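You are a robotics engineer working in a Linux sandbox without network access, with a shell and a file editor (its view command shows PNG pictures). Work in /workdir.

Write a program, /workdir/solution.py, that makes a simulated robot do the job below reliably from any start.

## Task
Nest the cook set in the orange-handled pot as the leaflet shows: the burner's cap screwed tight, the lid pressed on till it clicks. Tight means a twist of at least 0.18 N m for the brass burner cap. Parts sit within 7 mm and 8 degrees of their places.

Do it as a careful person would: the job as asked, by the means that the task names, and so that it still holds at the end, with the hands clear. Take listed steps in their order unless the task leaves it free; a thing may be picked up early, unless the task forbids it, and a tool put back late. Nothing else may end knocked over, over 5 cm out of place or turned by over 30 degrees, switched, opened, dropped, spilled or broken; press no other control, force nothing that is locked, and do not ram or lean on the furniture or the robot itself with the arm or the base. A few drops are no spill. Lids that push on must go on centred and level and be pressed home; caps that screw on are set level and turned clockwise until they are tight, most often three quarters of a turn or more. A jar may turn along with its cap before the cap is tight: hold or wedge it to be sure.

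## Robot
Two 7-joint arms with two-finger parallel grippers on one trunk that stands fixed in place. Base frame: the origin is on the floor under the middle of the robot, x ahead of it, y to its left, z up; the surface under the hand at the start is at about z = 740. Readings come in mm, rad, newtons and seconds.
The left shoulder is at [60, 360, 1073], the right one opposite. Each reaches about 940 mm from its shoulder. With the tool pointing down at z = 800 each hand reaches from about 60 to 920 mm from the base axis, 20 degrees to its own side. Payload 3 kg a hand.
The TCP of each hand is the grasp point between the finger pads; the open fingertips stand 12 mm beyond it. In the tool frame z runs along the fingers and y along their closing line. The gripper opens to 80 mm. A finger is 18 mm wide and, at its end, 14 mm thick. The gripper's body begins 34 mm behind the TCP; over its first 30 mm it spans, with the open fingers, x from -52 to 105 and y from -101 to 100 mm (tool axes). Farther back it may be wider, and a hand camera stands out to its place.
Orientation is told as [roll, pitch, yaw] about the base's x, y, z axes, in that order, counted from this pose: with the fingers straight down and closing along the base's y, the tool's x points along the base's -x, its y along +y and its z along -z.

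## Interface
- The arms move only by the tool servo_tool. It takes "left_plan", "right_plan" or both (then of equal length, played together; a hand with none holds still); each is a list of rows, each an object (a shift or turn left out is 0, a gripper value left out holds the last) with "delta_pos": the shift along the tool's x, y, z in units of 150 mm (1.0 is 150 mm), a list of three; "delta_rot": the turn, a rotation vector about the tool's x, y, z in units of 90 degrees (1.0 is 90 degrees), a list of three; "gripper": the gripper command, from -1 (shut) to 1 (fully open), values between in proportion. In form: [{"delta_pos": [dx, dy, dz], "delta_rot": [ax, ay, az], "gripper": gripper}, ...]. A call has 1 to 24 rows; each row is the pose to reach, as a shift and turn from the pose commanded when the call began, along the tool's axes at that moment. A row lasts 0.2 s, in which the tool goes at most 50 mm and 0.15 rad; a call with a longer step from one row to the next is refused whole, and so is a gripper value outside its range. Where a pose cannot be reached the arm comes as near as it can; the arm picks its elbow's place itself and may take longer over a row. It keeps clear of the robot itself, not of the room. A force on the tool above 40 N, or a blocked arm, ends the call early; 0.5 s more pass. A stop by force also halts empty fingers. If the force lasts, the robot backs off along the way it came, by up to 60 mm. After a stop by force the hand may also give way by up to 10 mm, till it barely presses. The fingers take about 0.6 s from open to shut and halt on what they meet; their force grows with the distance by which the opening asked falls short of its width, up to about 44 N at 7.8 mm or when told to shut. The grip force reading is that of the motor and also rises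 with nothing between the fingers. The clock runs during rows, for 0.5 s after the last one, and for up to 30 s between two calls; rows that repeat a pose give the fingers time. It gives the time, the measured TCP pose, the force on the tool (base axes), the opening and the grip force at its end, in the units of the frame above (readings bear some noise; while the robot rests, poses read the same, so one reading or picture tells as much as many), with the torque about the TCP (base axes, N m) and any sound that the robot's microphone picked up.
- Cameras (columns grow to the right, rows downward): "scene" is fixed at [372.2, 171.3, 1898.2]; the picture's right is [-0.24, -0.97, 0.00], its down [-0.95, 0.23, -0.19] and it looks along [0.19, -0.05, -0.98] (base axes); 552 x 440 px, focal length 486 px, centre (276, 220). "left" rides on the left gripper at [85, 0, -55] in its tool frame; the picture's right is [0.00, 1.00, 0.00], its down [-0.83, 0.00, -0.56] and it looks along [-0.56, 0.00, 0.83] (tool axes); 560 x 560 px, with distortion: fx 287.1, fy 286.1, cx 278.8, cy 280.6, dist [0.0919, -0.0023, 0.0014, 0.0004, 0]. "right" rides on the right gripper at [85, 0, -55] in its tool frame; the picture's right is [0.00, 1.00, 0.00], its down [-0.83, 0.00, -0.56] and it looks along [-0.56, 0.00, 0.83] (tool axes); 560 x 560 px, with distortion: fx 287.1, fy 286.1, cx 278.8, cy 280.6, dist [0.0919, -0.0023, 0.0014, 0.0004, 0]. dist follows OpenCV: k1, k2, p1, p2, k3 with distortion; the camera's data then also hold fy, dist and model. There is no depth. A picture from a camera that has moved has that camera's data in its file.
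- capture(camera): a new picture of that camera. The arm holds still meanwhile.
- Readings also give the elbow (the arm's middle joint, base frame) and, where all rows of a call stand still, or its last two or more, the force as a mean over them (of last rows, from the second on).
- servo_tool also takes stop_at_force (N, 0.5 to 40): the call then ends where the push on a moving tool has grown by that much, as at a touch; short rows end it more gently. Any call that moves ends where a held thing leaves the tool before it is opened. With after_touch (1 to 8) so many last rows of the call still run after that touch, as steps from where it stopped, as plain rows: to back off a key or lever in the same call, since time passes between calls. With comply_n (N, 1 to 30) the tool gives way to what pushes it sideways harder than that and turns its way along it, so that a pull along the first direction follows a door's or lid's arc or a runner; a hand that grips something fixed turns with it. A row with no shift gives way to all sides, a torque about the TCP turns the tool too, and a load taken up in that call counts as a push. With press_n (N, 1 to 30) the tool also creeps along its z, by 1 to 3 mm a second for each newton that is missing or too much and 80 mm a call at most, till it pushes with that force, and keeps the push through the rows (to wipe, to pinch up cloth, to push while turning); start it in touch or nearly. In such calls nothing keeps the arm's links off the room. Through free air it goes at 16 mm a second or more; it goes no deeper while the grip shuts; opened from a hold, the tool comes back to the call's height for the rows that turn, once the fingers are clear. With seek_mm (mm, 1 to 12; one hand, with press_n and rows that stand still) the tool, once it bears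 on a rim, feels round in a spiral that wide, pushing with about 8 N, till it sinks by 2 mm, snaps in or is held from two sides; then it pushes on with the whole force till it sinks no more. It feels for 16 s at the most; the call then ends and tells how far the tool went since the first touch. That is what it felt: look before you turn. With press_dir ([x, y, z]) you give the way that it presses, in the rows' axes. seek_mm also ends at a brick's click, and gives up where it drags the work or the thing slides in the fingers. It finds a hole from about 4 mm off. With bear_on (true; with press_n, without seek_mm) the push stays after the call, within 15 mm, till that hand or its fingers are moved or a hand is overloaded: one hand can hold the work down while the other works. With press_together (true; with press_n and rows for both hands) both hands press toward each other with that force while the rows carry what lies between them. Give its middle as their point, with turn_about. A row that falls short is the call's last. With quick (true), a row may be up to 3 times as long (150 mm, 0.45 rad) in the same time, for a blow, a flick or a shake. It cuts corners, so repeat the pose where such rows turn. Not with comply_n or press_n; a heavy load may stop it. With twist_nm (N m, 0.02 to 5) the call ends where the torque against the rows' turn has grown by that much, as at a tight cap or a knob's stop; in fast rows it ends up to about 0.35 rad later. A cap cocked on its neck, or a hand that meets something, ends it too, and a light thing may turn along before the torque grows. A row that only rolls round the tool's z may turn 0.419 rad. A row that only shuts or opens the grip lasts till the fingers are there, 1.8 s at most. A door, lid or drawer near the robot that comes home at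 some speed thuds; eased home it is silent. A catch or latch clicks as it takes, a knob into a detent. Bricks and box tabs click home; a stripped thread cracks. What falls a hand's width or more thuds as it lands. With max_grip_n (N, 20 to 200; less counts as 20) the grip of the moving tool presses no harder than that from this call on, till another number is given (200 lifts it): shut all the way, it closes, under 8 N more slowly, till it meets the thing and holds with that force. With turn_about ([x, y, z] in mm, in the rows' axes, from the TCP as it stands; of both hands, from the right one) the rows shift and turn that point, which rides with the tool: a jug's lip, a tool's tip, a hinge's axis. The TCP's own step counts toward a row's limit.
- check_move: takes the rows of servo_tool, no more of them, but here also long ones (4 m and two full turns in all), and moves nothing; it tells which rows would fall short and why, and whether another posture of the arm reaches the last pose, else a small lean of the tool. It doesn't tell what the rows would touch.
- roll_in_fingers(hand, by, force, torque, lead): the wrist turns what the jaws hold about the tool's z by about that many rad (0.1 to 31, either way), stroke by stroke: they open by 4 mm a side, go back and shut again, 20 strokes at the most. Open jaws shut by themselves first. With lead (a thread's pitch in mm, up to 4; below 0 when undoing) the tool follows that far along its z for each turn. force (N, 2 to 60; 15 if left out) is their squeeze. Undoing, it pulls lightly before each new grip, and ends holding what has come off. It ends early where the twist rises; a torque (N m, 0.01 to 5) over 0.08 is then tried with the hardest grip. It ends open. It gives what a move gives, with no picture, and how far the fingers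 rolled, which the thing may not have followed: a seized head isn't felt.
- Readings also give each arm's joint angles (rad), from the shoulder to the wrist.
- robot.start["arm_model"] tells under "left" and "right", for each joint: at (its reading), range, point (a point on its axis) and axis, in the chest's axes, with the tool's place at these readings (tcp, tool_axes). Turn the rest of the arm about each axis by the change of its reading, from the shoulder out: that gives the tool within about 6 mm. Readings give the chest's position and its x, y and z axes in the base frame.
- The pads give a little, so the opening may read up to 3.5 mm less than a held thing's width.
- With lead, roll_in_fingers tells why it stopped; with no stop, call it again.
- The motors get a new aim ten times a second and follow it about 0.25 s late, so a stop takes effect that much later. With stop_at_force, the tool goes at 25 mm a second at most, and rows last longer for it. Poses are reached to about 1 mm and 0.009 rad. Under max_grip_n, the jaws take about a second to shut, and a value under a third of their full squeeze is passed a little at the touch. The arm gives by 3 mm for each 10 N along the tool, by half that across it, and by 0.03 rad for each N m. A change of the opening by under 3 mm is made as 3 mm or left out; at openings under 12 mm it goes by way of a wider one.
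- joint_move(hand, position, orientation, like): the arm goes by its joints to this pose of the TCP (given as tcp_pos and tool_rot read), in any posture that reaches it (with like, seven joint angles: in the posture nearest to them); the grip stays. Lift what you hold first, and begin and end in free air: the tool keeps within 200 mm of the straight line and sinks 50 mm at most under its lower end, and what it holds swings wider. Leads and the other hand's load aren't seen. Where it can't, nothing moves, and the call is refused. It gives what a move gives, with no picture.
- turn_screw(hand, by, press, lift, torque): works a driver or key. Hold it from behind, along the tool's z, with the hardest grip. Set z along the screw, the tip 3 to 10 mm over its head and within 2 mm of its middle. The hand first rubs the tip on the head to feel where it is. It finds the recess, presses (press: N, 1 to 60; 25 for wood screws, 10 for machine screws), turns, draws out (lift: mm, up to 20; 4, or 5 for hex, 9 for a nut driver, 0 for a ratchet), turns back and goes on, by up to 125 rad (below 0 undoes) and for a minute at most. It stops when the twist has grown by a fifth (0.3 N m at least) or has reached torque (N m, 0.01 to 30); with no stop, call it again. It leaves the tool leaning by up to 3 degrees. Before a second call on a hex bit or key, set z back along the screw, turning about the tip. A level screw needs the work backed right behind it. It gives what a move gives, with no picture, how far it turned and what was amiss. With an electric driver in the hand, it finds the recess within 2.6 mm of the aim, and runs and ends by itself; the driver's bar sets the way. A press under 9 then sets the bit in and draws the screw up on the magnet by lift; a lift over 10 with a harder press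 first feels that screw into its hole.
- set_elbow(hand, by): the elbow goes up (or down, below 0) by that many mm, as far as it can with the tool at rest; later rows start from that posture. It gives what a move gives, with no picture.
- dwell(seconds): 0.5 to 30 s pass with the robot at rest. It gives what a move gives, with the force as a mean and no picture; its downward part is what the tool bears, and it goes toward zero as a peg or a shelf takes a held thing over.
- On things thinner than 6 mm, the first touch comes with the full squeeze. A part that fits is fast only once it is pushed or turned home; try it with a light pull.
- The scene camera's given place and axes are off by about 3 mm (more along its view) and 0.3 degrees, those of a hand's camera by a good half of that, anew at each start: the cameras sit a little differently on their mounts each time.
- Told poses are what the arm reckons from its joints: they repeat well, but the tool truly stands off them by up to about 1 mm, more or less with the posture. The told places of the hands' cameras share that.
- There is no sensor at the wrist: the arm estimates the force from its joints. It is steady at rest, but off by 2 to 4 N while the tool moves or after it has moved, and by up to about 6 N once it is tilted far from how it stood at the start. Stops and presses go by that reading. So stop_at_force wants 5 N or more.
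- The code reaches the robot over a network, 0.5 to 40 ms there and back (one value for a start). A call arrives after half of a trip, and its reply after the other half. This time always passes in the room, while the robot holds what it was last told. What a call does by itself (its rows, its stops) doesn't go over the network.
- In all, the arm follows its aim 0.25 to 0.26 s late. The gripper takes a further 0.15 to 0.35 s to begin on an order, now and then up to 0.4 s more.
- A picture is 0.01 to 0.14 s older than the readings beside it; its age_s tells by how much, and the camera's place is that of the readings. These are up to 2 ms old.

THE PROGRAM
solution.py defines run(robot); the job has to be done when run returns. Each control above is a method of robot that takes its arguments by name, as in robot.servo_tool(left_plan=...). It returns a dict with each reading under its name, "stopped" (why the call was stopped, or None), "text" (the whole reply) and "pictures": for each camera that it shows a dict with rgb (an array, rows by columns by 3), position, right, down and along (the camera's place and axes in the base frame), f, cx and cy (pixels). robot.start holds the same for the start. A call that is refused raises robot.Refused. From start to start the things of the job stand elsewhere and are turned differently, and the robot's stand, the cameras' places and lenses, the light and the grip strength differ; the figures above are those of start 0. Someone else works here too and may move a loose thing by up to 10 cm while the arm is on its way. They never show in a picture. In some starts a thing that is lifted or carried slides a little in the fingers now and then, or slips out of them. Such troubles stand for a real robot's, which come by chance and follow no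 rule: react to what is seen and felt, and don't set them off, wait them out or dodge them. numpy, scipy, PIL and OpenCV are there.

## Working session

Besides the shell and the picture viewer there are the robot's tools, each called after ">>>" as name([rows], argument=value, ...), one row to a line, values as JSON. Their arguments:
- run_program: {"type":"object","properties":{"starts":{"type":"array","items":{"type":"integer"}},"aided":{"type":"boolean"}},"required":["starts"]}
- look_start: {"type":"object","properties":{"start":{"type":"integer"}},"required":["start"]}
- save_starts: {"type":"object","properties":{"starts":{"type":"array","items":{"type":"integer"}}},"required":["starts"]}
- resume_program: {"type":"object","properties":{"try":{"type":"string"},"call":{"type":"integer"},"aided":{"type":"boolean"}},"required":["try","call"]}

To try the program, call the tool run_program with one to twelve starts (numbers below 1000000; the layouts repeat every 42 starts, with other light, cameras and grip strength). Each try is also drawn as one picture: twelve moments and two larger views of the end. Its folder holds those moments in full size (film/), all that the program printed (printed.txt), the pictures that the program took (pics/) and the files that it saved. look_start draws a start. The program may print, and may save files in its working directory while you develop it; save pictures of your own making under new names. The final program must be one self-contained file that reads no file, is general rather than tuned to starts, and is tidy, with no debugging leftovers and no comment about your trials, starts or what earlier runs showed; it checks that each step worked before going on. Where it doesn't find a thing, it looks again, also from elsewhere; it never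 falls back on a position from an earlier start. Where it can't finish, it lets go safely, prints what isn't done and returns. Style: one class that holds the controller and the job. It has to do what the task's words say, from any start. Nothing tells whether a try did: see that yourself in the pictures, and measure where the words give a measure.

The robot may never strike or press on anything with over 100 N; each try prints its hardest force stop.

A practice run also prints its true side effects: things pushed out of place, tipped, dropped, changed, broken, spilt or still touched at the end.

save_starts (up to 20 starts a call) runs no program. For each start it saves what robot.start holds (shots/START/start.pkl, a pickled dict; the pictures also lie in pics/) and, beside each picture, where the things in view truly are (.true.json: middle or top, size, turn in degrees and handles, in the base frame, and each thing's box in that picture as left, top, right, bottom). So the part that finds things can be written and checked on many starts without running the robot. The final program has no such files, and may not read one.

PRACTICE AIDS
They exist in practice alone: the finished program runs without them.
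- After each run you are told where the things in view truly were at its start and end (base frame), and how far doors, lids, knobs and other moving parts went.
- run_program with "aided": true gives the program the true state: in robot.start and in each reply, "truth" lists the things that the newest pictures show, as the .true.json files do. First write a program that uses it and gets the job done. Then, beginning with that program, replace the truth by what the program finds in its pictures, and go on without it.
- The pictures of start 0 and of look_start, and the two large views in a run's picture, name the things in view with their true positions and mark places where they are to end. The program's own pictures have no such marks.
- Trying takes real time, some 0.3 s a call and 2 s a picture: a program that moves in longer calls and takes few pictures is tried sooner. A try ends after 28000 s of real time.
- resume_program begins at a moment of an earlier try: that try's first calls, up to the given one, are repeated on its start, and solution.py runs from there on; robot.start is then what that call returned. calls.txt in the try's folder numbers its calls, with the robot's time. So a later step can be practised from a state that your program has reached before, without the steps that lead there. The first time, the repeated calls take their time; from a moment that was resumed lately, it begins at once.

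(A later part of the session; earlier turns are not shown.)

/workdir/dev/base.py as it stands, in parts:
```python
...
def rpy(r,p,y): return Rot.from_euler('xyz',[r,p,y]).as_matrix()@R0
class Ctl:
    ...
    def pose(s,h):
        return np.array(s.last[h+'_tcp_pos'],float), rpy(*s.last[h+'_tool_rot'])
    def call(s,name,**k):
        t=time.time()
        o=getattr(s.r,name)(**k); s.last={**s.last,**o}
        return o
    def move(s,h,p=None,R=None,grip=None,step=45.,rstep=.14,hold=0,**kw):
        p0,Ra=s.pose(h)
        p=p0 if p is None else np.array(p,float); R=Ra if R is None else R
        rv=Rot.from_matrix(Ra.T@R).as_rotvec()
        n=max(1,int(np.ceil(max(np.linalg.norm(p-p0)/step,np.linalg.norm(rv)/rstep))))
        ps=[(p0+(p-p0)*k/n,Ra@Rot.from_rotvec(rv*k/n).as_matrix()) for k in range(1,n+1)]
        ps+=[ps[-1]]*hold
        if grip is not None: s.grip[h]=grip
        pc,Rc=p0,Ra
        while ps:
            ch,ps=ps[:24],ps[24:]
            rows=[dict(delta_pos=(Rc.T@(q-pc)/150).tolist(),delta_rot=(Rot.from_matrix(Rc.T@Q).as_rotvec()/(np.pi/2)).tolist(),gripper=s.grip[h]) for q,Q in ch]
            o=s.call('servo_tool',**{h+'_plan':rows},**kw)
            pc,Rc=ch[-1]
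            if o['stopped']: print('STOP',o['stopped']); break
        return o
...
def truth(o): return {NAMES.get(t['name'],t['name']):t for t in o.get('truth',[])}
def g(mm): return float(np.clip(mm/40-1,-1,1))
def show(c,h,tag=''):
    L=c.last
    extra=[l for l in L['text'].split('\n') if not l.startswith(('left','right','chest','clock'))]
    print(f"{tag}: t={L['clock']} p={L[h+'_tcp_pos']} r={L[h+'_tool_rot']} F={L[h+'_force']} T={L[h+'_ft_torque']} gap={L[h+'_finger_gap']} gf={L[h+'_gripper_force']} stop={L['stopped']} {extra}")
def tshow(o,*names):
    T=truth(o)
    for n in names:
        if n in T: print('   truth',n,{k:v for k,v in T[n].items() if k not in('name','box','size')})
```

View /workdir/v/a.png

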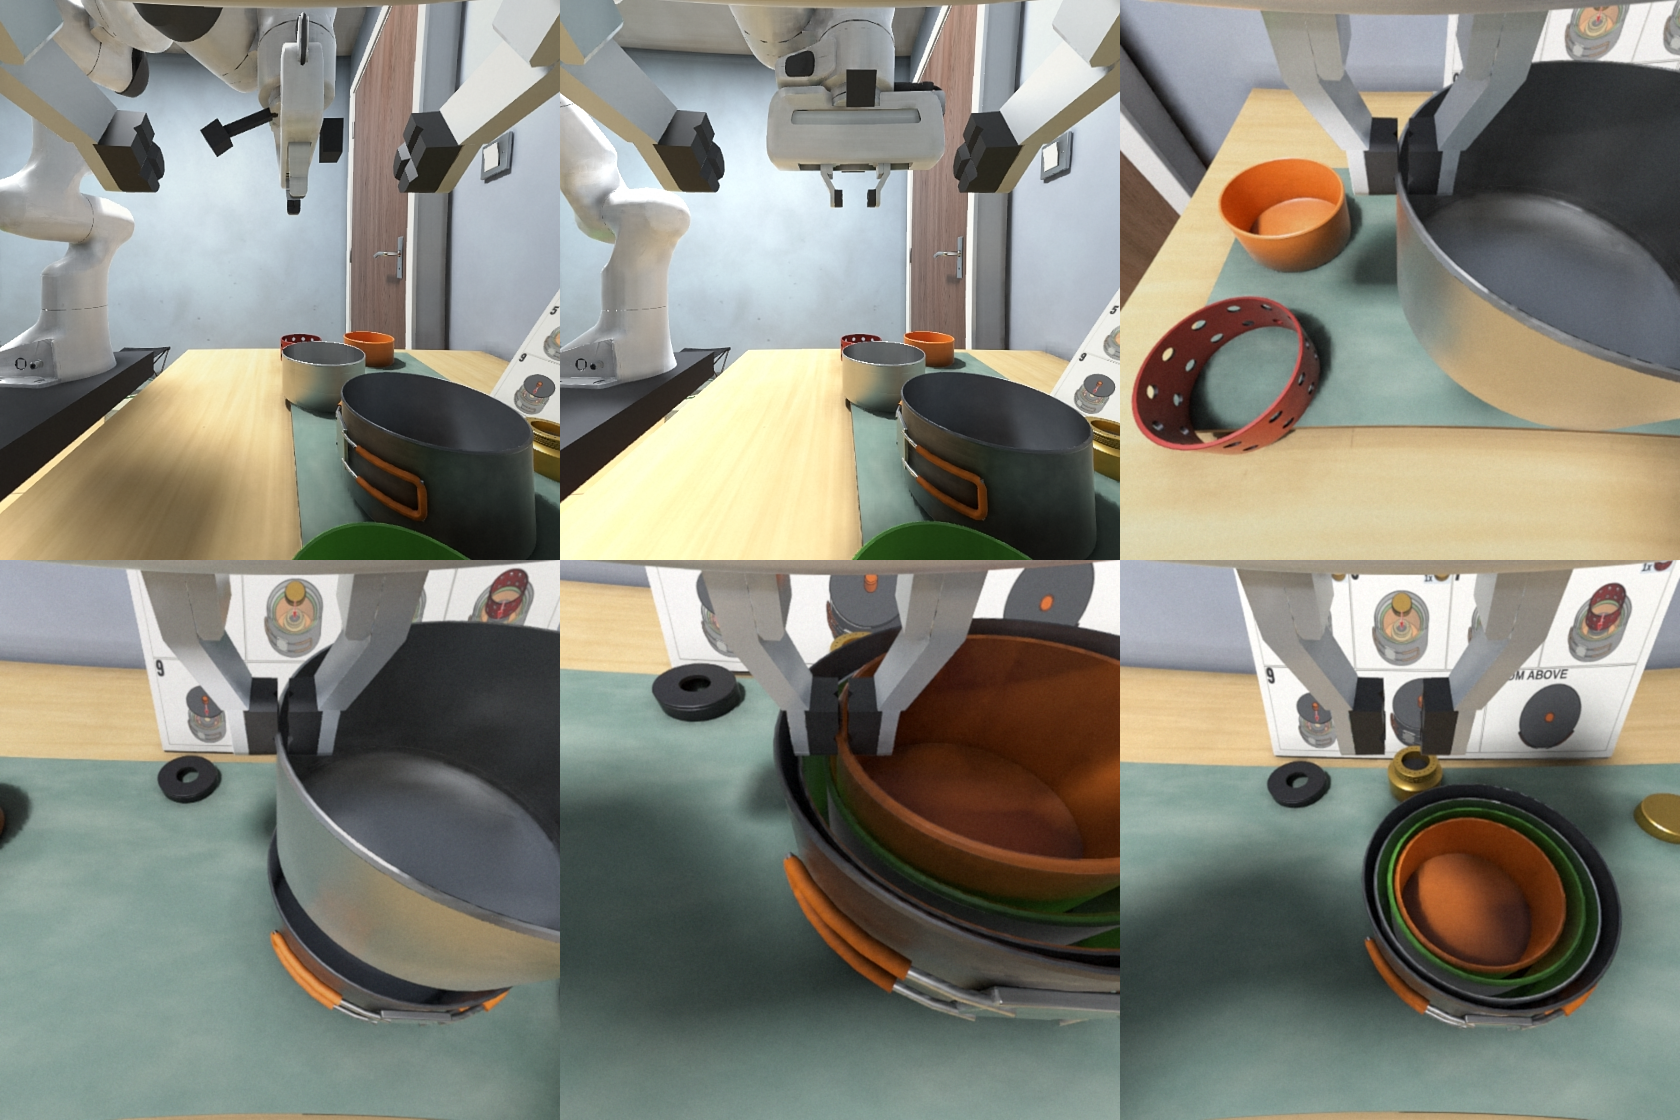

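```bash
cd /workdir; tail -3 runs/005_start32/calls.txt; cat > dev/cam.py <<'E'
import numpy as np, json, cv2
def load(f):
    c=json.load(open(f[:-4]+'.json')); c['rgb']=cv2.imread(f)[:,:,::-1].copy(); return c
def proj(c,P):
    d=np.asarray(P,float)-np.array(c['position'])
    z=d@np.array(c['along']); x=d@np.array(c['right'])/z; y=d@np.array(c['down'])/z
    if 'dist' in c:
        k1,k2,p1,p2,k3=c['dist']; r2=x*x+y*y; k=1+k1*r2+k2*r2*r2+k3*r2**3
        x,y=x*k+2*p1*x*y+p2*(r2+2*x*x),y*k+p1*(r2+2*y*y)+2*p2*x*y
    return np.stack([c['f']*x+c['cx'],c.get('fy',c['f'])*y+c['cy']],-1)
def rect(c,o,u,v,ur,vr,s):
    U,V=np.meshgrid(np.arange(*ur,1/s),np.arange(*vr,1/s))
    P=np.array(o)+U[...,None]*np.array(u)+V[...,None]*np.array(v)
    m=proj(c,P).astype(np.float32)
    return cv2.remap(c['rgb'],m[...,0],m[...,1],cv2.INTER_CUBIC)
def grid(im,ur,vr,s,st=20):
    im=np.ascontiguousarray(im[:,:,::-1])
    for a in range(int(np.ceil(ur[0]/st)*st),ur[1],st):
        x=int((a-ur[0])*s); cv2.line(im,(x,0),(x,im.shape[0]),(0,200,255),1); cv2.putText(im,str(a),(x+1,12),0,.4,(0,0,255),1)
    for a in range(int(np.ceil(vr[0]/st)*st),vr[1],st):
        y=int((a-vr[0])*s); cv2.line(im,(0,y),(im.shape[1],y),(0,200,255),1); cv2.putText(im,str(a),(1,y-1),0,.4,(0,0,255),1)
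    return im
E
python3 -c "
import sys; sys.path.insert(0,'dev')
from cam import *
a=load('runs/005_start32/pics/005_right.png'); b=load('runs/005_start32/pics/008_right.png')
print(a['position'])
ur=(-120,130);vr=(-220,30)
A=grid(rect(a,[520,60,1050],[-1,0,0],[0,0,-1],ur,vr,3),ur,vr,3)
B=grid(rect(b,[520,60,1050],[-1,0,0],[0,0,-1],ur,vr,3),ur,vr,3)
cv2.imwrite('v/a.png',np.hstack([A,B]))
"
```

```text
56 87.8 s servo_tool
57 87.8 s capture
58 89.9 s servo_tool
[500.4, -293.9, 962.9]
```

View /workdir/v/a.png

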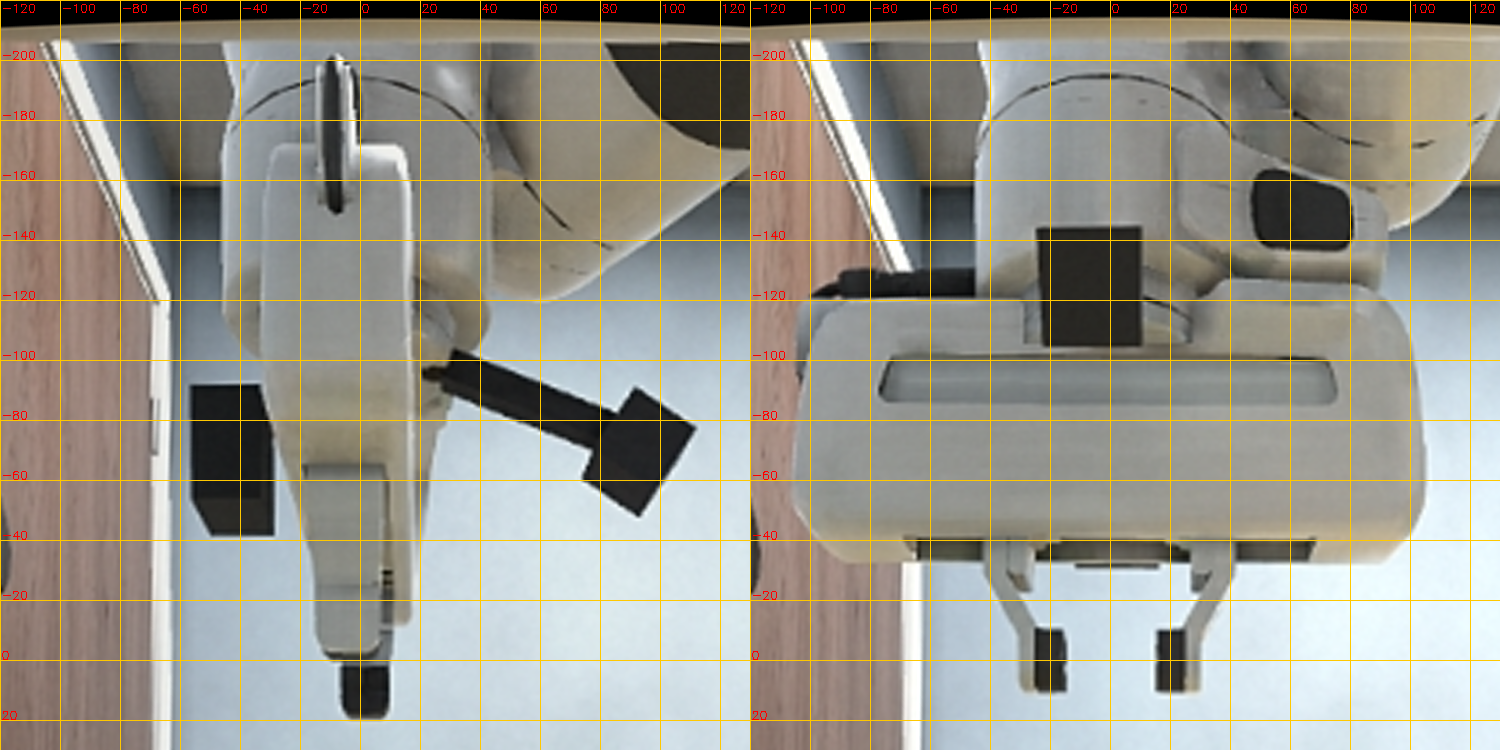

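```bash
cd /workdir; cat > dev/e3.py <<'E'
def run(robot):
    c=Ctl(robot)
    h='right'
    c.move('left',[520,420,1050])
    T=truth(c.call('capture',camera='scene'))
    P=np.array([635.3,-6.5])
    b=np.array([786,29.])
    Rb=rpy(0,0,-0.6)
    c.move(h,[b[0],b[1],930],Rb,grip=g(72))
    c.move(h,[b[0],b[1],830],Rb,hold=1)
    c.call('capture',camera=h)
    c.move(h,[b[0],b[1],793+1],Rb,step=10,hold=1); show(c,h,'at')
    c.move(h,grip=-1,hold=5); show(c,h,'shut')
    c.move(h,[b[0],b[1],900],Rb,step=20)
    tshow(c.call('capture',camera=h),'burner')
    c.move(h,[P[0],P[1],900],rpy(0,0,0),step=20,hold=1)
    c.move(h,[P[0],P[1],825],rpy(0,0,0),step=15,hold=1)
    c.move(h,[P[0],P[1],800],rpy(0,0,0),step=2,stop_at_force=6); show(c,h,'down')
    c.move(h,grip=g(60),hold=3); show(c,h,'open')
    c.move(h,[P[0],P[1],900],rpy(0,0,0),step=20,hold=1)
    tshow(c.call('capture',camera=h),'burner','orange','pot')
    b=np.array([734,-217.])
    c.move(h,[b[0],b[1],900],rpy(0,0,0),grip=g(76))
    c.move(h,[b[0],b[1],800],rpy(0,0,0),hold=1)
    c.call('capture',camera=h)
    c.move(h,[b[0],b[1],755+12+2],rpy(0,0,0),step=10,hold=1); show(c,h,'at')
    c.move(h,grip=-1,hold=5); show(c,h,'shut')
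    c.move(h,[b[0],b[1],880],rpy(0,0,0),step=20)
    tshow(c.call('capture',camera=h),'cap')
    c.move(h,[P[0],P[1],880],rpy(0,0,-2.0),step=30,hold=1)
    c.move(h,[P[0],P[1],835],rpy(0,0,2.0-4),step=10,hold=1); show(c,h,'over'); print(c.last['text'])
    tshow(c.call('capture',camera=h),'cap','burner')
    c.move(h,[P[0],P[1],805],step=2,stop_at_force=6); show(c,h,'down')
    tshow(c.call('capture',camera=h),'cap','burner')
E
sed -i 's/rpy(0,0,-2.0)/rpy(0,0,1.8)/; s/rpy(0,0,2.0-4)/rpy(0,0,1.8)/' dev/e3.py
python3 - <<'E'
s=open('/workdir/dev/base.py').read()
s=s.replace("stop={L['stopped']} {extra}","{[e[:200] for e in extra]}").replace("print('STOP',o['stopped']); ","")
open('/workdir/dev/base.py','w').write(s)
E
cat dev/base.py dev/e3.py > solution.py
```

```text
(no output)
```

>>> resume_program(try="005_start32", call=58, aided=true)

```text
start 32: the program ran to its end; ended at 134 s after 27 calls; force stops 1, the hardest at 46 N; side effects: none; picture: runs/006_start32/film.png
truly, at the start (base frame, mm): orange-handled pot middle [635.0, -10.0, 795.0], turned -90.0 degrees; bright inner pot middle [573.0, 189.0, 790.0], turned -23.0 degrees; green camp bowl middle [553.0, -182.0, 786.0], turned -74.0 degrees; orange camp bowl middle [703.0, 364.0, 782.0], turned 149.0 degrees; brass spirit burner middle [786.0, 29.0, 774.0], turned 161.0 degrees; black simmer ring middle [783.0, 158.0, 761.0], turned 160.0 degrees; red windshield middle [550.0, 367.0, 779.0], turned 78.0 degrees; brass burner cap middle [734.0, -217.0, 761.0], turned 44.0 degrees; cook set lid middle [785.0, -388.0, 769.0], turned 167.0 degrees; cook set board middle [668.0, -10.0, 747.0], turned -90.0 degrees
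truly, at the end (base frame, mm): orange-handled pot middle [632.0, -7.0, 795.0], turned -90.0 degrees; bright inner pot middle [634.0, -7.0, 793.0], turned -24.0 degrees; green camp bowl middle [635.0, -9.0, 793.0], turned -74.0 degrees; orange camp bowl middle [737.0, -219.0, 795.0], turned 149.0 degrees; brass spirit burner middle [786.0, 29.0, 774.0], turned 161.0 degrees; black simmer ring middle [783.0, 158.0, 761.0], turned 160.0 degrees; red windshield middle [550.0, 367.0, 779.0], turned 78.0 degrees; brass burner cap middle [734.0, -217.0, 761.0], turned 44.0 degrees; cook set lid middle [785.0, -388.0, 769.0], turned 167.0 degrees; cook set board middle [668.0, -10.0, 747.0], turned -90.0 degrees; cook set leaflet middle [942.0, -6.0, 873.0], turned -91.0 degrees
 F=[-1.4, -0.7, 1.3] T=[0.15, -0.22, -0.02] gap=53.6 gf=0.0 []
   truth burner {'centre': [786.0, 29.0, 774.0], 'yaw': 161.0, 'tilt': 0, 'foot_top_z': [755.0, 793.0]}
   truth orange {'centre': [634.0, -7.0, 891.0], 'yaw': 149.0, 'tilt': 0, 'foot_top_z': [865.0, 918.0]}
   truth pot {'centre': [632.0, -7.0, 795.0], 'yaw': -90.0, 'tilt': 0, 'foot_top_z': [755.0, 835.0]}
at: t=121.2 p=[737.5, -218.2, 803.0] r=[0.0, -0.013, -0.002] F=[-3.6, 1.2, 5.9] T=[-0.08, -0.21, -0.17] gap=53.6 gf=0.2 ['stops so far: 1, the hardest at 46 N', 'stopped in row 4 (right hand): the force on the tool passed its limit at 46 N (the readings are from after the stop); the commanded pose is now the measured one']
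shut: t=123.6 p=[737.7, -217.8, 801.4] r=[0.005, -0.01, -0.002] F=[-0.7, 0.8, 0.9] T=[0.01, -0.09, -0.27] gap=0.0 gf=31.1 ['stops so far: 1, the hardest at 46 N']
   truth cap {'centre': [734.0, -217.0, 761.0], 'yaw': 44.0, 'tilt': 0, 'foot_top_z': [755.0, 768.0]}
over: t=130.0 p=[635.4, -6.2, 835.6] r=[0.003, 0.002, 1.799] F=[-3.1, -1.6, 2.1] T=[-0.09, -0.45, -0.08] gap=0.0 gf=30.7 ['stops so far: 1, the hardest at 46 N']
clock: 130.0
left_tcp_pos: [519.3, 420.5, 1050.3]
left_tool_rot: [0.0, -0.005, 0.007]
left_force: [-1.4, -0.5, -1.2]
left_ft_torque: [0.04, -0.06, -0.11]
left_finger_gap: 79.9
left_gripper_force: 0.0
left_joint angles: [1.299, -0.874, -1.223, 2.318, -0.843, 1.319, 0.515]
left_elbow: [74.1, 597.0, 1296.9]
right_tcp_pos: [635.4, -6.2, 835.6]
right_tool_rot: [0.003, 0.002, 1.799]
right_force: [-3.1, -1.6, 2.1]
right_ft_torque: [-0.09, -0.45, -0.08]
right_finger_gap: 0.0
right_gripper_force: 30.7
right_joint angles: [0.159, 0.75, 0.452, 1.681, -0.424, 0.812, -1.0]
right_elbow: [321.0, -282.1, 1254.0]
right joints allow a turn about the tool's z of: [3.84, -2.967]
chest position: [0.0, -0.1, 1073.1]
chest axes: [[1.0, 0.0, 0.0], [0.0, 1.0, 0.0], [0.0, 0.0, 1.0]]
stops so far: 1, the hardest at 46 N
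   truth cap {'centre': [734.0, -217.0, 761.0], 'yaw': 44.0, 'tilt': 0, 'foot_top_z': [755.0, 768.0]}
   truth burner {'centre': [786.0, 29.0, 774.0], 'yaw': 161.0, 'tilt': 0, 'foot_top_z': [755.0, 793.0]}
down: t=133.7 p=[635.8, -6.7, 804.9] r=[0.003, 0.002, 1.799] F=[0.1, 0.3, 1.6] T=[0.17, -0.03, -0.07] gap=0.0 gf=31.1 ['stops so far: 1, the hardest at 46 N']
   truth cap {'centre': [734.0, -217.0, 761.0], 'yaw': 44.0, 'tilt': 0, 'foot_top_z': [755.0, 768.0]}
   truth burner {'centre': [786.0, 29.0, 774.0], 'yaw': 161.0, 'tilt': 0, 'foot_top_z': [755.0, 793.0]}
```

```bash
cd /workdir; cut -c1-190 runs/006_start32/printed.txt | head -7; python3 -c "
import cv2,numpy as np,glob
fs=sorted(glob.glob('runs/006_start32/pics/*right.png'))
print(fs)
ims=[cv2.rotate(cv2.imread(f),cv2.ROTATE_180) for f in fs]
cv2.imwrite('v/a.png',np.hstack(ims[:3]))
"
```

```text
at: t=96.9 p=[774.5, 15.9, 890.9] r=[0.0, -0.004, -0.576] F=[1.3, 0.0, 1.1] T=[0.11, 0.03, 0.12] gap=71.8 gf=0.1 []
shut: t=99.6 p=[774.5, 15.9, 890.8] r=[0.0, -0.004, -0.581] F=[1.2, 0.1, 2.4] T=[0.17, 0.01, 0.07] gap=0.0 gf=31.3 []
   truth burner {'centre': [786.0, 29.0, 774.0], 'yaw': 161.0, 'tilt': 0, 'foot_top_z': [755.0, 793.0]}
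down: t=109.1 p=[635.2, -6.5, 801.8] r=[0.002, 0.002, -0.004] F=[-1.3, -0.8, 1.1] T=[0.14, -0.23, -0.04] gap=0.0 gf=31.0 ["stopped in row 13 (right hand): the force on the tool changed by as
open: t=115.2 p=[635.3, -6.6, 801.9] r=[0.0, 0.002, -0.004] F=[-1.4, -0.7, 1.3] T=[0.15, -0.22, -0.02] gap=53.6 gf=0.0 []
   truth burner {'centre': [786.0, 29.0, 774.0], 'yaw': 161.0, 'tilt': 0, 'foot_top_z': [755.0, 793.0]}
   truth orange {'centre': [634.0, -7.0, 891.0], 'yaw': 149.0, 'tilt': 0, 'foot_top_z': [865.0, 918.0]}
['runs/006_start32/pics/079_right.png', 'runs/006_start32/pics/084_right.png', 'runs/006_start32/pics/092_right.png', 'runs/006_start32/pics/095_right.png', 'runs/006_start32/pics/100_right.png', 'runs/006_start32/pics/103_right.png', 'runs/006_start32/pics/106_right.png']
```

View /workdir/v/a.png

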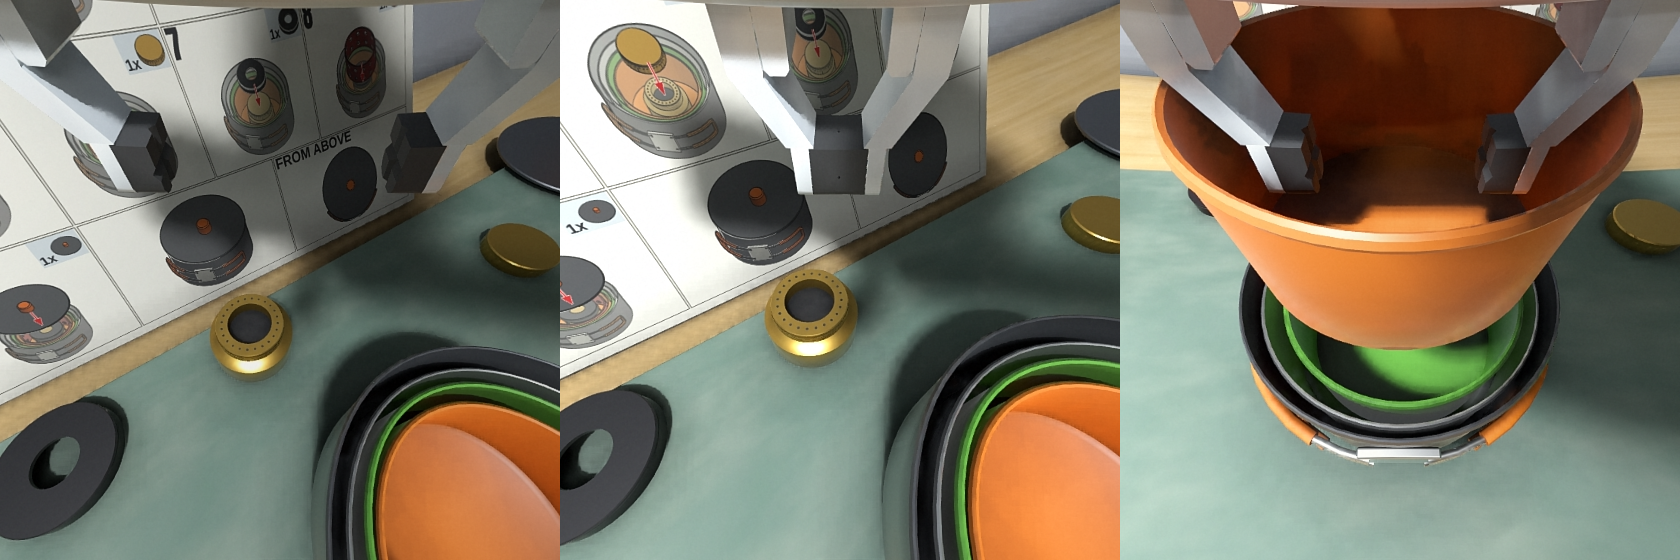

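```bash
cd /workdir; cat >> dev/cam.py <<'E'
def circ(c0,r,z,n=90,axis=(0,0,1)):
    a=np.array(axis,float); a/=np.linalg.norm(a); u=np.cross(a,[0,1,0]); u/=np.linalg.norm(u); v=np.cross(a,u)
    t=np.linspace(0,2*np.pi,n,endpoint=False)
    return np.array(c0,float)+z*a+r*(np.cos(t)[:,None]*u+np.sin(t)[:,None]*v)
def overlay(c,c0,rings,S=600,axis=(0,0,1),pad=1.25):
    pts=[proj(c,circ(c0,r,z,axis=axis)) for r,z in rings]
    A=np.vstack(pts); m=(A.min(0)+A.max(0))/2; w=(A.max(0)-A.min(0)).max()*pad; k=S/w
    M=np.array([[-k,0,S/2+k*m[0]],[0,-k,S/2+k*m[1]]])
    im=cv2.warpAffine(c['rgb'][:,:,::-1],M,(S,S),flags=cv2.INTER_CUBIC).copy()
    for i,p in enumerate(pts):
        q=p@M[:,:2].T+M[:,2]
        for x,y in q: cv2.circle(im,(int(x*16),int(y*16)),16,[(255,0,255),(255,255,0),(0,0,255),(255,0,0),(0,255,0),(255,255,255)][i%6],-1,cv2.LINE_AA,4)
    return im
E
python3 -c "
import sys; sys.path.insert(0,'dev')
from cam import *
L=lambda n:load('runs/004_start0/pics/'+n+'.png')
B=[(24,38),(14,38),(29.5,0),(29.5,23),(24.5,27)]
ims=[overlay(L('006_left'),[830,-13,755],B,500),overlay(L('033_right'),[830,-13,755],B,500),overlay(L('033_right'),[818,-132,755],[(27,13),(27,0)],500),
overlay(L('022_left'),[799,186,755],[(31,12),(12,12),(31,0)],500),overlay(L('035_right'),[777,-350,755],[(76.5,10),(11,28),(11,12)],500),overlay(L('015_left'),[566,422,755],[(47,48),(44,48),(47,0)],500)]
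cv2.imwrite('v/a.png',np.vstack([np.hstack(ims[:3]),np.hstack(ims[3:])]))
"
```

```text
(no output)
```

View /workdir/v/a.png

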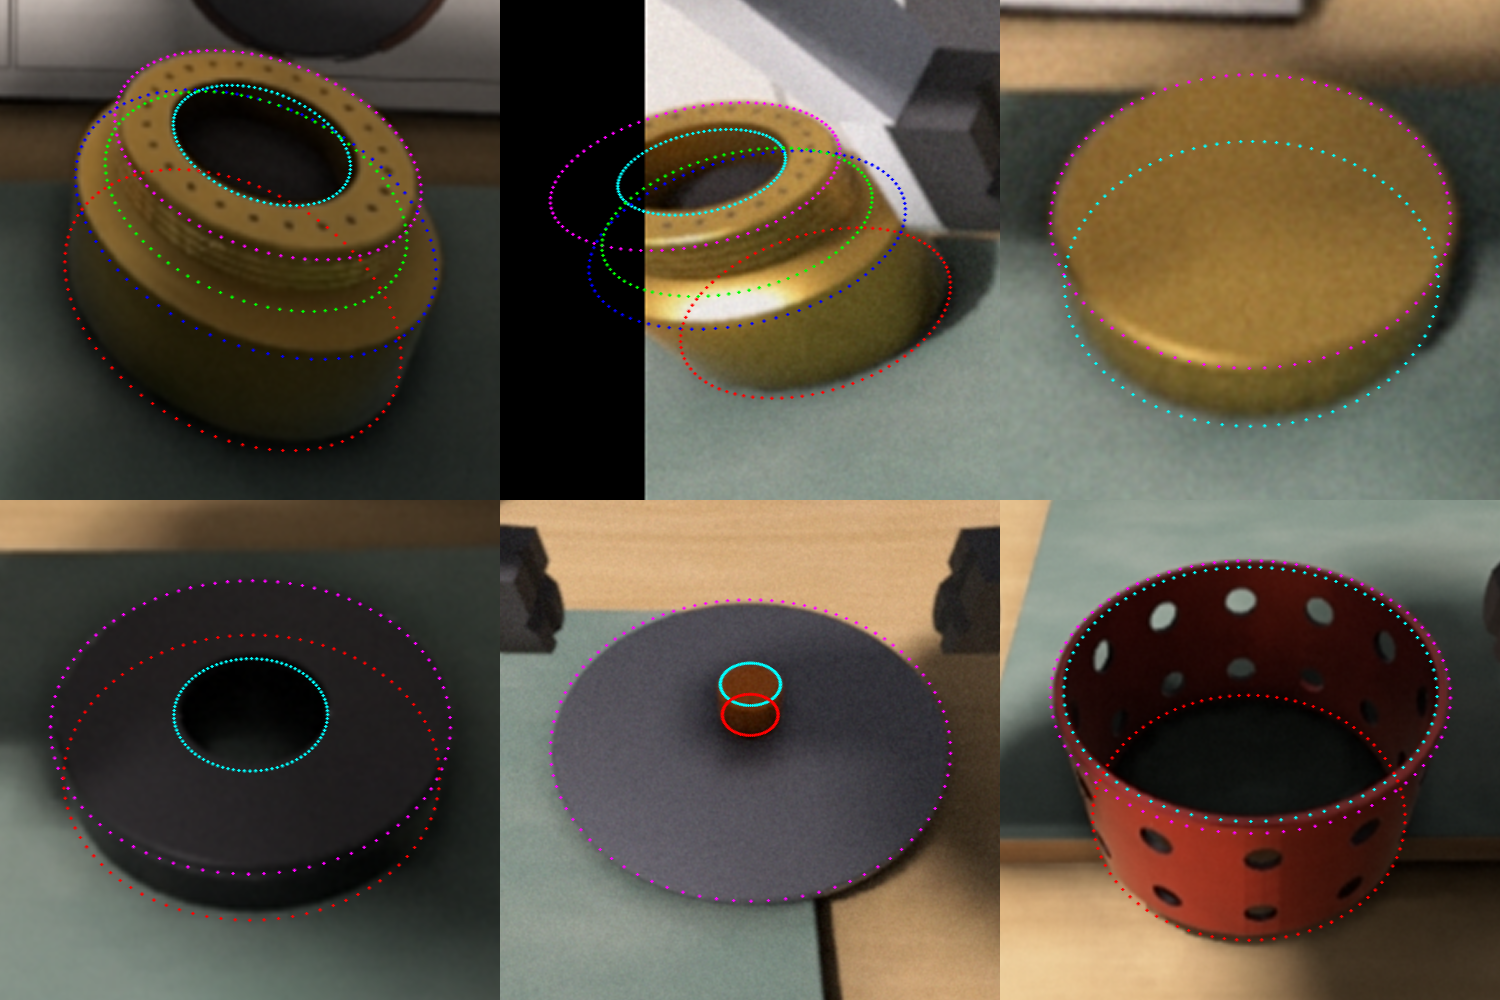

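```bash
cd /workdir; cat > dev/e3.py <<'E'
def run(robot):
    c=Ctl(robot)
    h='left'
    P=np.array([635.3,-6.5])
    b=np.array([786,29.])
    Rb=rpy(0,0,-0.6)
    c.move(h,[b[0]-20,b[1],900],Rb,grip=g(72))
    c.move(h,[b[0],b[1],830],Rb,hold=1)
    c.move(h,[b[0],b[1],793+2],Rb,step=10,hold=1); show(c,h,'at')
    c.move(h,grip=-1,hold=5); show(c,h,'shut')
    c.move(h,[b[0],b[1],885],Rb,step=20)
    tshow(c.call('capture',camera=h),'burner')
    c.move(h,[P[0],P[1],885],rpy(0,0,0),step=20,hold=1)
    c.move(h,[P[0],P[1],825],rpy(0,0,0),step=15,hold=1)
    c.move(h,[P[0],P[1],800],rpy(0,0,0),step=2,stop_at_force=6); show(c,h,'down')
    c.move(h,grip=g(55),hold=3); show(c,h,'open')
    c.move(h,[P[0],P[1],900],rpy(0,0,0),step=20,hold=1)
    tshow(c.call('capture',camera=h),'burner','orange','pot')
    c.move('left',[520,420,1050])
    h='right'
    b=np.array([734,-217.])
    c.move(h,[b[0],b[1],900],rpy(0,0,0),grip=g(76))
    c.move(h,[b[0],b[1],800],rpy(0,0,0),hold=1)
    c.move(h,[b[0],b[1],755+12+3.5],rpy(0,0,0),step=10,hold=1); show(c,h,'at')
    c.move(h,grip=-1,hold=5); show(c,h,'shut')
    c.move(h,[b[0],b[1],880],rpy(0,0,0),step=20)
    tshow(c.call('capture',camera=h),'cap')
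    c.move(h,[P[0],P[1],880],rpy(0,0,2.0),step=30,hold=1)
    c.move(h,[P[0],P[1],880],rpy(0,0,3.6),step=30,hold=1)
    c.move(h,[P[0],P[1],835],rpy(0,0,3.6),step=10,hold=1); show(c,h,'over'); print(c.last["right joints allow a turn about the tool's z of"],c.last['right_joint angles'])
    tshow(c.call('capture',camera=h),'cap','burner')
    c.move(h,[P[0],P[1],805],step=2,stop_at_force=6); show(c,h,'down')
    tshow(c.call('capture',camera=h),'cap','burner')
E
cat dev/base.py dev/e3.py > solution.py
```

```text
(no output)
```

>>> resume_program(try="005_start32", call=58, aided=true)

```text
start 32: the program ran to its end; ended at 134 s after 25 calls; force stops 0; side effects: cook cap is still touched; picture: runs/007_start32/film.png
truly, at the start (base frame, mm): orange-handled pot middle [635.0, -10.0, 795.0], turned -90.0 degrees; bright inner pot middle [573.0, 189.0, 790.0], turned -23.0 degrees; green camp bowl middle [553.0, -182.0, 786.0], turned -74.0 degrees; orange camp bowl middle [703.0, 364.0, 782.0], turned 149.0 degrees; brass spirit burner middle [786.0, 29.0, 774.0], turned 161.0 degrees; black simmer ring middle [783.0, 158.0, 761.0], turned 160.0 degrees; red windshield middle [550.0, 367.0, 779.0], turned 78.0 degrees; brass burner cap middle [734.0, -217.0, 761.0], turned 44.0 degrees; cook set lid middle [785.0, -388.0, 769.0], turned 167.0 degrees; cook set board middle [668.0, -10.0, 747.0], turned -90.0 degrees
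truly, at the end (base frame, mm): orange-handled pot middle [632.0, -7.0, 795.0], turned -90.0 degrees; bright inner pot middle [634.0, -7.0, 793.0], turned -24.0 degrees; green camp bowl middle [635.0, -9.0, 793.0], turned -74.0 degrees; orange camp bowl middle [636.0, -6.0, 793.0], turned 149.0 degrees; brass spirit burner middle [636.0, -6.0, 790.0], turned -164.0 degrees; black simmer ring middle [783.0, 158.0, 761.0], turned 160.0 degrees; brass burner cap middle [636.0, -6.0, 812.0], turned -109.0 degrees; cook set lid middle [785.0, -388.0, 769.0], turned 167.0 degrees; cook set board middle [668.0, -10.0, 747.0], turned -90.0 degrees; cook set leaflet middle [942.0, -6.0, 873.0], turned -91.0 degrees
at: t=96.4 p=[787.1, 28.4, 795.3] r=[-0.005, 0.0, -0.606] F=[-0.7, -0.9, -1.5] T=[0.06, -0.17, 0.04] gap=72.2 gf=0.0 []
shut: t=98.7 p=[787.1, 28.4, 795.7] r=[-0.004, -0.002, -0.606] F=[0.2, -1.0, 1.4] T=[0.1, -0.08, -0.14] gap=45.1 gf=40.1 []
   truth burner {'centre': [784.0, 30.0, 862.0], 'yaw': 161.0, 'tilt': 0, 'foot_top_z': [843.0, 881.0]}
down: t=107.0 p=[635.4, -6.7, 811.4] r=[-0.005, 0.0, 0.005] F=[-1.4, 0.0, -1.3] T=[-0.16, -0.21, -0.08] gap=45.1 gf=39.9 ["stopped in row 10 (left hand): the force on the tool changed by as much as was asked; the commanded pose now lies on the row's line, as far along as the tool got"]
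open: t=108.7 p=[635.4, -6.7, 811.4] r=[-0.005, 0.0, 0.005] F=[-1.5, 0.0, -2.0] T=[-0.21, -0.19, -0.08] gap=55.1 gf=0.0 []
   truth burner {'centre': [634.0, -7.0, 790.0], 'yaw': -164.0, 'tilt': 0, 'foot_top_z': [771.0, 809.0]}
   truth orange {'centre': [635.0, -7.0, 793.0], 'yaw': 149.0, 'tilt': 0, 'foot_top_z': [767.0, 820.0]}
   truth pot {'centre': [632.0, -7.0, 795.0], 'yaw': -90.0, 'tilt': 0, 'foot_top_z': [755.0, 835.0]}
at: t=118.5 p=[734.5, -217.2, 770.1] r=[0.0, 0.002, 0.0] F=[-1.5, 0.2, 1.2] T=[0.19, -0.32, -0.01] gap=75.8 gf=0.0 []
shut: t=120.6 p=[734.5, -217.2, 769.9] r=[0.0, 0.002, 0.0] F=[-1.6, 0.1, 1.2] T=[0.2, -0.33, -0.01] gap=53.3 gf=39.4 []
   truth cap {'centre': [734.0, -217.0, 872.0], 'yaw': 45.0, 'tilt': 0, 'foot_top_z': [865.0, 878.0]}
over: t=131.1 p=[634.7, -5.9, 835.1] r=[0.005, 0.0, -2.686] F=[-0.5, 0.0, 0.9] T=[0.03, -0.16, -0.06] gap=53.3 gf=40.0 []
[5.585, -1.047] [-0.127, 0.915, 0.822, 1.653, -0.805, 0.946, -2.599]
   truth cap {'centre': [635.0, -6.0, 827.0], 'yaw': -109.0, 'tilt': 0, 'foot_top_z': [820.0, 834.0]}
   truth burner {'centre': [634.0, -7.0, 790.0], 'yaw': -164.0, 'tilt': 0, 'foot_top_z': [771.0, 809.0]}
down: t=133.9 p=[635.6, -6.4, 819.7] r=[0.003, 0.0, -2.686] F=[0.4, -0.9, 2.7] T=[0.37, 0.02, -0.08] gap=53.3 gf=39.4 ["stopped in row 11 (right hand): the force on the tool changed by as much as was asked; the commanded pose now lies on the row's line, as far along as the tool got"]
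   truth cap {'centre': [636.0, -6.0, 812.0], 'yaw': -109.0, 'tilt': 0, 'foot_top_z': [805.0, 818.0]}
   truth burner {'centre': [636.0, -6.0, 790.0], 'yaw': -164.0, 'tilt': 0, 'foot_top_z': [771.0, 809.0]}
```

```bash
cd /workdir; tail -1 runs/007_start32/calls.txt; cat > dev/e4.py <<'E'
def run(robot):
    c=Ctl(robot); h='right'; c.grip[h]=-1
    c.last={**c.last,**robot.dwell(seconds=0.5)}
    def still(n,**k): return c.call('servo_tool',right_plan=[dict(gripper=-1)]*n,**k)
    def turn(a,n,**k): return c.call('servo_tool',right_plan=[dict(delta_rot=[0,0,a*(i+1)/n/(np.pi/2)],gripper=-1) for i in range(n)],**k)
    def st(tag):
        L=c.last
        ex=[l[:150] for l in L['text'].split('\n') if not l.startswith(('left','right','chest','clock'))]
        T=truth(c.call('capture',camera=h))
        print(tag,L['right_tcp_pos'],L['right_tool_rot'][2],'F',L['right_force'],'Tz',L['right_ft_torque'][2],ex,{k:(T[k]['yaw'],T[k]['foot_top_z'][1]) for k in ('cap','burner','orange') if k in T})
    still(5,press_n=20); st('press')
    for i in range(8):
        o=turn(0.65,10,press_n=20,twist_nm=0.35); st('turn')
        if o['stopped']: break
E
cat dev/base.py dev/e4.py > solution.py
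```

```text
83 133.9 s capture
```

>>> resume_program(try="007_start32", call=83, aided=true)

```text
start 32: the program ran to its end; ended at 158 s after 19 calls; force stops 0; side effects: cook cap is still touched; picture: runs/008_start32/film.png
truly, at the start (base frame, mm): orange-handled pot middle [635.0, -10.0, 795.0], turned -90.0 degrees; bright inner pot middle [573.0, 189.0, 790.0], turned -23.0 degrees; green camp bowl middle [553.0, -182.0, 786.0], turned -74.0 degrees; orange camp bowl middle [703.0, 364.0, 782.0], turned 149.0 degrees; brass spirit burner middle [786.0, 29.0, 774.0], turned 161.0 degrees; black simmer ring middle [783.0, 158.0, 761.0], turned 160.0 degrees; red windshield middle [550.0, 367.0, 779.0], turned 78.0 degrees; brass burner cap middle [734.0, -217.0, 761.0], turned 44.0 degrees; cook set lid middle [785.0, -388.0, 769.0], turned 167.0 degrees; cook set board middle [668.0, -10.0, 747.0], turned -90.0 degrees
truly, at the end (base frame, mm): orange-handled pot middle [633.0, -7.0, 795.0], turned -90.0 degrees; bright inner pot middle [634.0, -7.0, 793.0], turned -24.0 degrees; green camp bowl middle [636.0, -8.0, 793.0], turned -76.0 degrees; orange camp bowl middle [638.0, -5.0, 793.0], turned 145.0 degrees; brass spirit burner middle [638.0, -5.0, 789.0], turned -173.0 degrees; black simmer ring middle [783.0, 158.0, 761.0], turned 160.0 degrees; red windshield middle [550.0, 367.0, 779.0], turned 78.0 degrees; brass burner cap middle [637.0, -5.0, 809.0], turned -47.0 degrees; cook set lid middle [785.0, -388.0, 769.0], turned 167.0 degrees; cook set board middle [668.0, -10.0, 747.0], turned -90.0 degrees; cook set leaflet middle [942.0, -6.0, 873.0], turned -91.0 degrees
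press [636.6, -5.6, 819.0] -2.686 F [-0.7, -1.3, 19.2] Tz -0.06 [] {'cap': (-109.0, 817.0), 'burner': (-164.0, 808.0), 'orange': (149.0, 820.0)}
turn [637.3, -4.8, 818.8] 2.946 F [-3.1, -0.1, 18.2] Tz -0.11 [] {'cap': (-147.0, 817.0), 'burner': (-165.0, 808.0), 'orange': (148.0, 820.0)}
turn [637.2, -4.7, 818.6] 2.297 F [1.0, -1.4, 20.0] Tz -0.08 [] {'cap': (176.0, 817.0), 'burner': (-167.0, 808.0), 'orange': (148.0, 819.0)}
turn [637.2, -4.7, 818.6] 1.649 F [-0.5, -1.2, 18.0] Tz -0.1 [] {'cap': (139.0, 817.0), 'burner': (-168.0, 808.0), 'orange': (147.0, 820.0)}
turn [637.5, -4.8, 818.3] 0.999 F [-2.3, -0.2, 18.9] Tz -0.16 [] {'cap': (102.0, 817.0), 'burner': (-169.0, 808.0), 'orange': (147.0, 820.0)}
turn [637.6, -4.8, 818.0] 0.352 F [-1.5, 1.2, 19.9] Tz -0.07 [] {'cap': (65.0, 816.0), 'burner': (-170.0, 808.0), 'orange': (146.0, 820.0)}
turn [637.6, -5.0, 817.8] -0.302 F [-1.4, -0.9, 19.8] Tz -0.12 [] {'cap': (27.0, 816.0), 'burner': (-171.0, 808.0), 'orange': (146.0, 820.0)}
turn [637.8, -5.1, 817.5] -0.955 F [-1.8, -0.7, 19.1] Tz -0.05 [] {'cap': (-10.0, 816.0), 'burner': (-172.0, 808.0), 'orange': (145.0, 820.0)}
turn [637.7, -5.0, 817.2] -1.6 F [1.3, -2.1, 18.3] Tz -0.07 [] {'cap': (-47.0, 816.0), 'burner': (-173.0, 808.0), 'orange': (145.0, 820.0)}
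```

```bash
cd /workdir; tail -1 runs/008_start32/calls.txt; cat > dev/e4.py <<'E'
def run(robot):
    c=Ctl(robot); h='right'; c.grip[h]=-1
    c.last={**c.last,**robot.dwell(seconds=0.5)}
    def still(n,**k): return c.call('servo_tool',right_plan=[dict(gripper=-1)]*n,**k)
    def turn(a,n,**k): return c.call('servo_tool',right_plan=[dict(delta_rot=[0,0,a*(i+1)/n/(np.pi/2)],gripper=-1) for i in range(n)],**k)
    def st(tag):
        L=c.last
        ex=[l[:150] for l in L['text'].split('\n') if not l.startswith(('left','right','chest','clock'))]
        T=truth(c.call('capture',camera=h))
        print(tag,L['right_tcp_pos'],L['right_tool_rot'][2],'F',L['right_force'],'Tz',L['right_ft_torque'][2],L['right_finger_gap'],ex,{k:(T[k]['yaw'],T[k]['foot_top_z'][1]) for k in ('cap','burner','orange') if k in T})
    p=c.pose(h)[0]
    c.move(h,p,grip=g(62),hold=3); st('open')
    c.move(h,p+[0,0,15]); c.move(h,p+[0,0,15],rpy(0,0,1.2)); c.move(h,p,rpy(0,0,1.2),step=5,hold=1); c.move(h,grip=-1,hold=3); st('shut')
    still(5,press_n=20); st('press')
    for i in range(6):
        o=turn(0.45,10,press_n=20,twist_nm=0.35); st('turn')
        if o['stopped']: break
    c.call('dwell',seconds=1); st('dwell')
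E
cat dev/base.py dev/e4.py > solution.py
```

```text
102 157.8 s capture
```

>>> resume_program(try="008_start32", call=102, aided=true)

```text
start 32: the program ran to its end; ended at 189 s after 24 calls; force stops 0; side effects: cook cap is still touched; picture: runs/009_start32/film.png
truly, at the start (base frame, mm): orange-handled pot middle [635.0, -10.0, 795.0], turned -90.0 degrees; bright inner pot middle [573.0, 189.0, 790.0], turned -23.0 degrees; green camp bowl middle [553.0, -182.0, 786.0], turned -74.0 degrees; orange camp bowl middle [703.0, 364.0, 782.0], turned 149.0 degrees; brass spirit burner middle [786.0, 29.0, 774.0], turned 161.0 degrees; black simmer ring middle [783.0, 158.0, 761.0], turned 160.0 degrees; red windshield middle [550.0, 367.0, 779.0], turned 78.0 degrees; brass burner cap middle [734.0, -217.0, 761.0], turned 44.0 degrees; cook set lid middle [785.0, -388.0, 769.0], turned 167.0 degrees; cook set board middle [668.0, -10.0, 747.0], turned -90.0 degrees
truly, at the end (base frame, mm): orange-handled pot middle [633.0, -7.0, 795.0], turned -91.0 degrees; bright inner pot middle [635.0, -6.0, 793.0], turned -25.0 degrees; green camp bowl middle [637.0, -7.0, 793.0], turned -78.0 degrees; orange camp bowl middle [640.0, -4.0, 793.0], turned 142.0 degrees; brass spirit burner middle [640.0, -4.0, 789.0], turned 180.0 degrees; black simmer ring middle [783.0, 158.0, 761.0], turned 160.0 degrees; red windshield middle [550.0, 367.0, 779.0], turned 78.0 degrees; brass burner cap middle [640.0, -4.0, 808.0], turned 158.0 degrees; cook set lid middle [785.0, -388.0, 769.0], turned 167.0 degrees; cook set board middle [668.0, -10.0, 747.0], turned -90.0 degrees; cook set leaflet middle [942.0, -6.0, 873.0], turned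 -91.0 degrees
open [637.1, -5.1, 818.3] -1.6 F [0.1, -2.4, 1.3] Tz -0.06 62.2 [] {'cap': (-47.0, 816.0), 'burner': (-173.0, 809.0), 'orange': (145.0, 820.0)}
shut [637.1, -5.2, 817.8] 1.195 F [-0.5, -0.4, 2.7] Tz 0.02 53.3 [] {'cap': (-47.0, 816.0), 'burner': (-173.0, 809.0), 'orange': (145.0, 820.0)}
press [638.7, -3.9, 817.1] 1.195 F [-2.3, -2.1, 19.7] Tz 0.01 53.3 [] {'cap': (-47.0, 816.0), 'burner': (-173.0, 808.0), 'orange': (145.0, 820.0)}
turn [639.6, -3.8, 817.0] 0.747 F [-2.5, 0.8, 20.5] Tz -0.01 53.3 [] {'cap': (-73.0, 816.0), 'burner': (-174.0, 808.0), 'orange': (144.0, 820.0)}
turn [639.9, -3.8, 816.9] 0.3 F [-0.8, -2.1, 18.7] Tz -0.2 53.3 [] {'cap': (-99.0, 816.0), 'burner': (-175.0, 808.0), 'orange': (144.0, 820.0)}
turn [640.2, -3.3, 816.6] -0.155 F [-1.3, -0.2, 18.9] Tz -0.15 53.3 [] {'cap': (-125.0, 816.0), 'burner': (-176.0, 808.0), 'orange': (143.0, 820.0)}
turn [640.1, -2.9, 816.4] -0.602 F [0.2, -1.3, 18.3] Tz 0.01 53.3 [] {'cap': (-150.0, 815.0), 'burner': (-178.0, 808.0), 'orange': (143.0, 820.0)}
turn [640.1, -3.0, 816.1] -1.054 F [-1.0, 0.2, 20.9] Tz -0.14 53.3 [] {'cap': (-176.0, 815.0), 'burner': (-179.0, 808.0), 'orange': (142.0, 819.0)}
turn [640.5, -3.6, 816.0] -1.501 F [-0.5, 1.4, 20.4] Tz -0.22 53.3 [] {'cap': (158.0, 815.0), 'burner': (-180.0, 808.0), 'orange': (142.0, 820.0)}
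dwell [640.5, -3.4, 816.0] -1.503 F [-0.3, -0.1, 20.8] Tz -0.23 53.3 [] {'cap': (158.0, 815.0), 'burner': (180.0, 808.0), 'orange': (142.0, 819.0)}
```

```bash
cd /workdir; tail -1 runs/009_start32/calls.txt; sed -i 's/rpy(0,0,1.2)/rpy(0,0,1.5)/g; s/range(6)/range(10)/; s/turn(0.45,10,/turn(0.3,10,/' dev/e4.py; cat dev/base.py dev/e4.py > solution.py
```

```text
126 189.2 s capture
```

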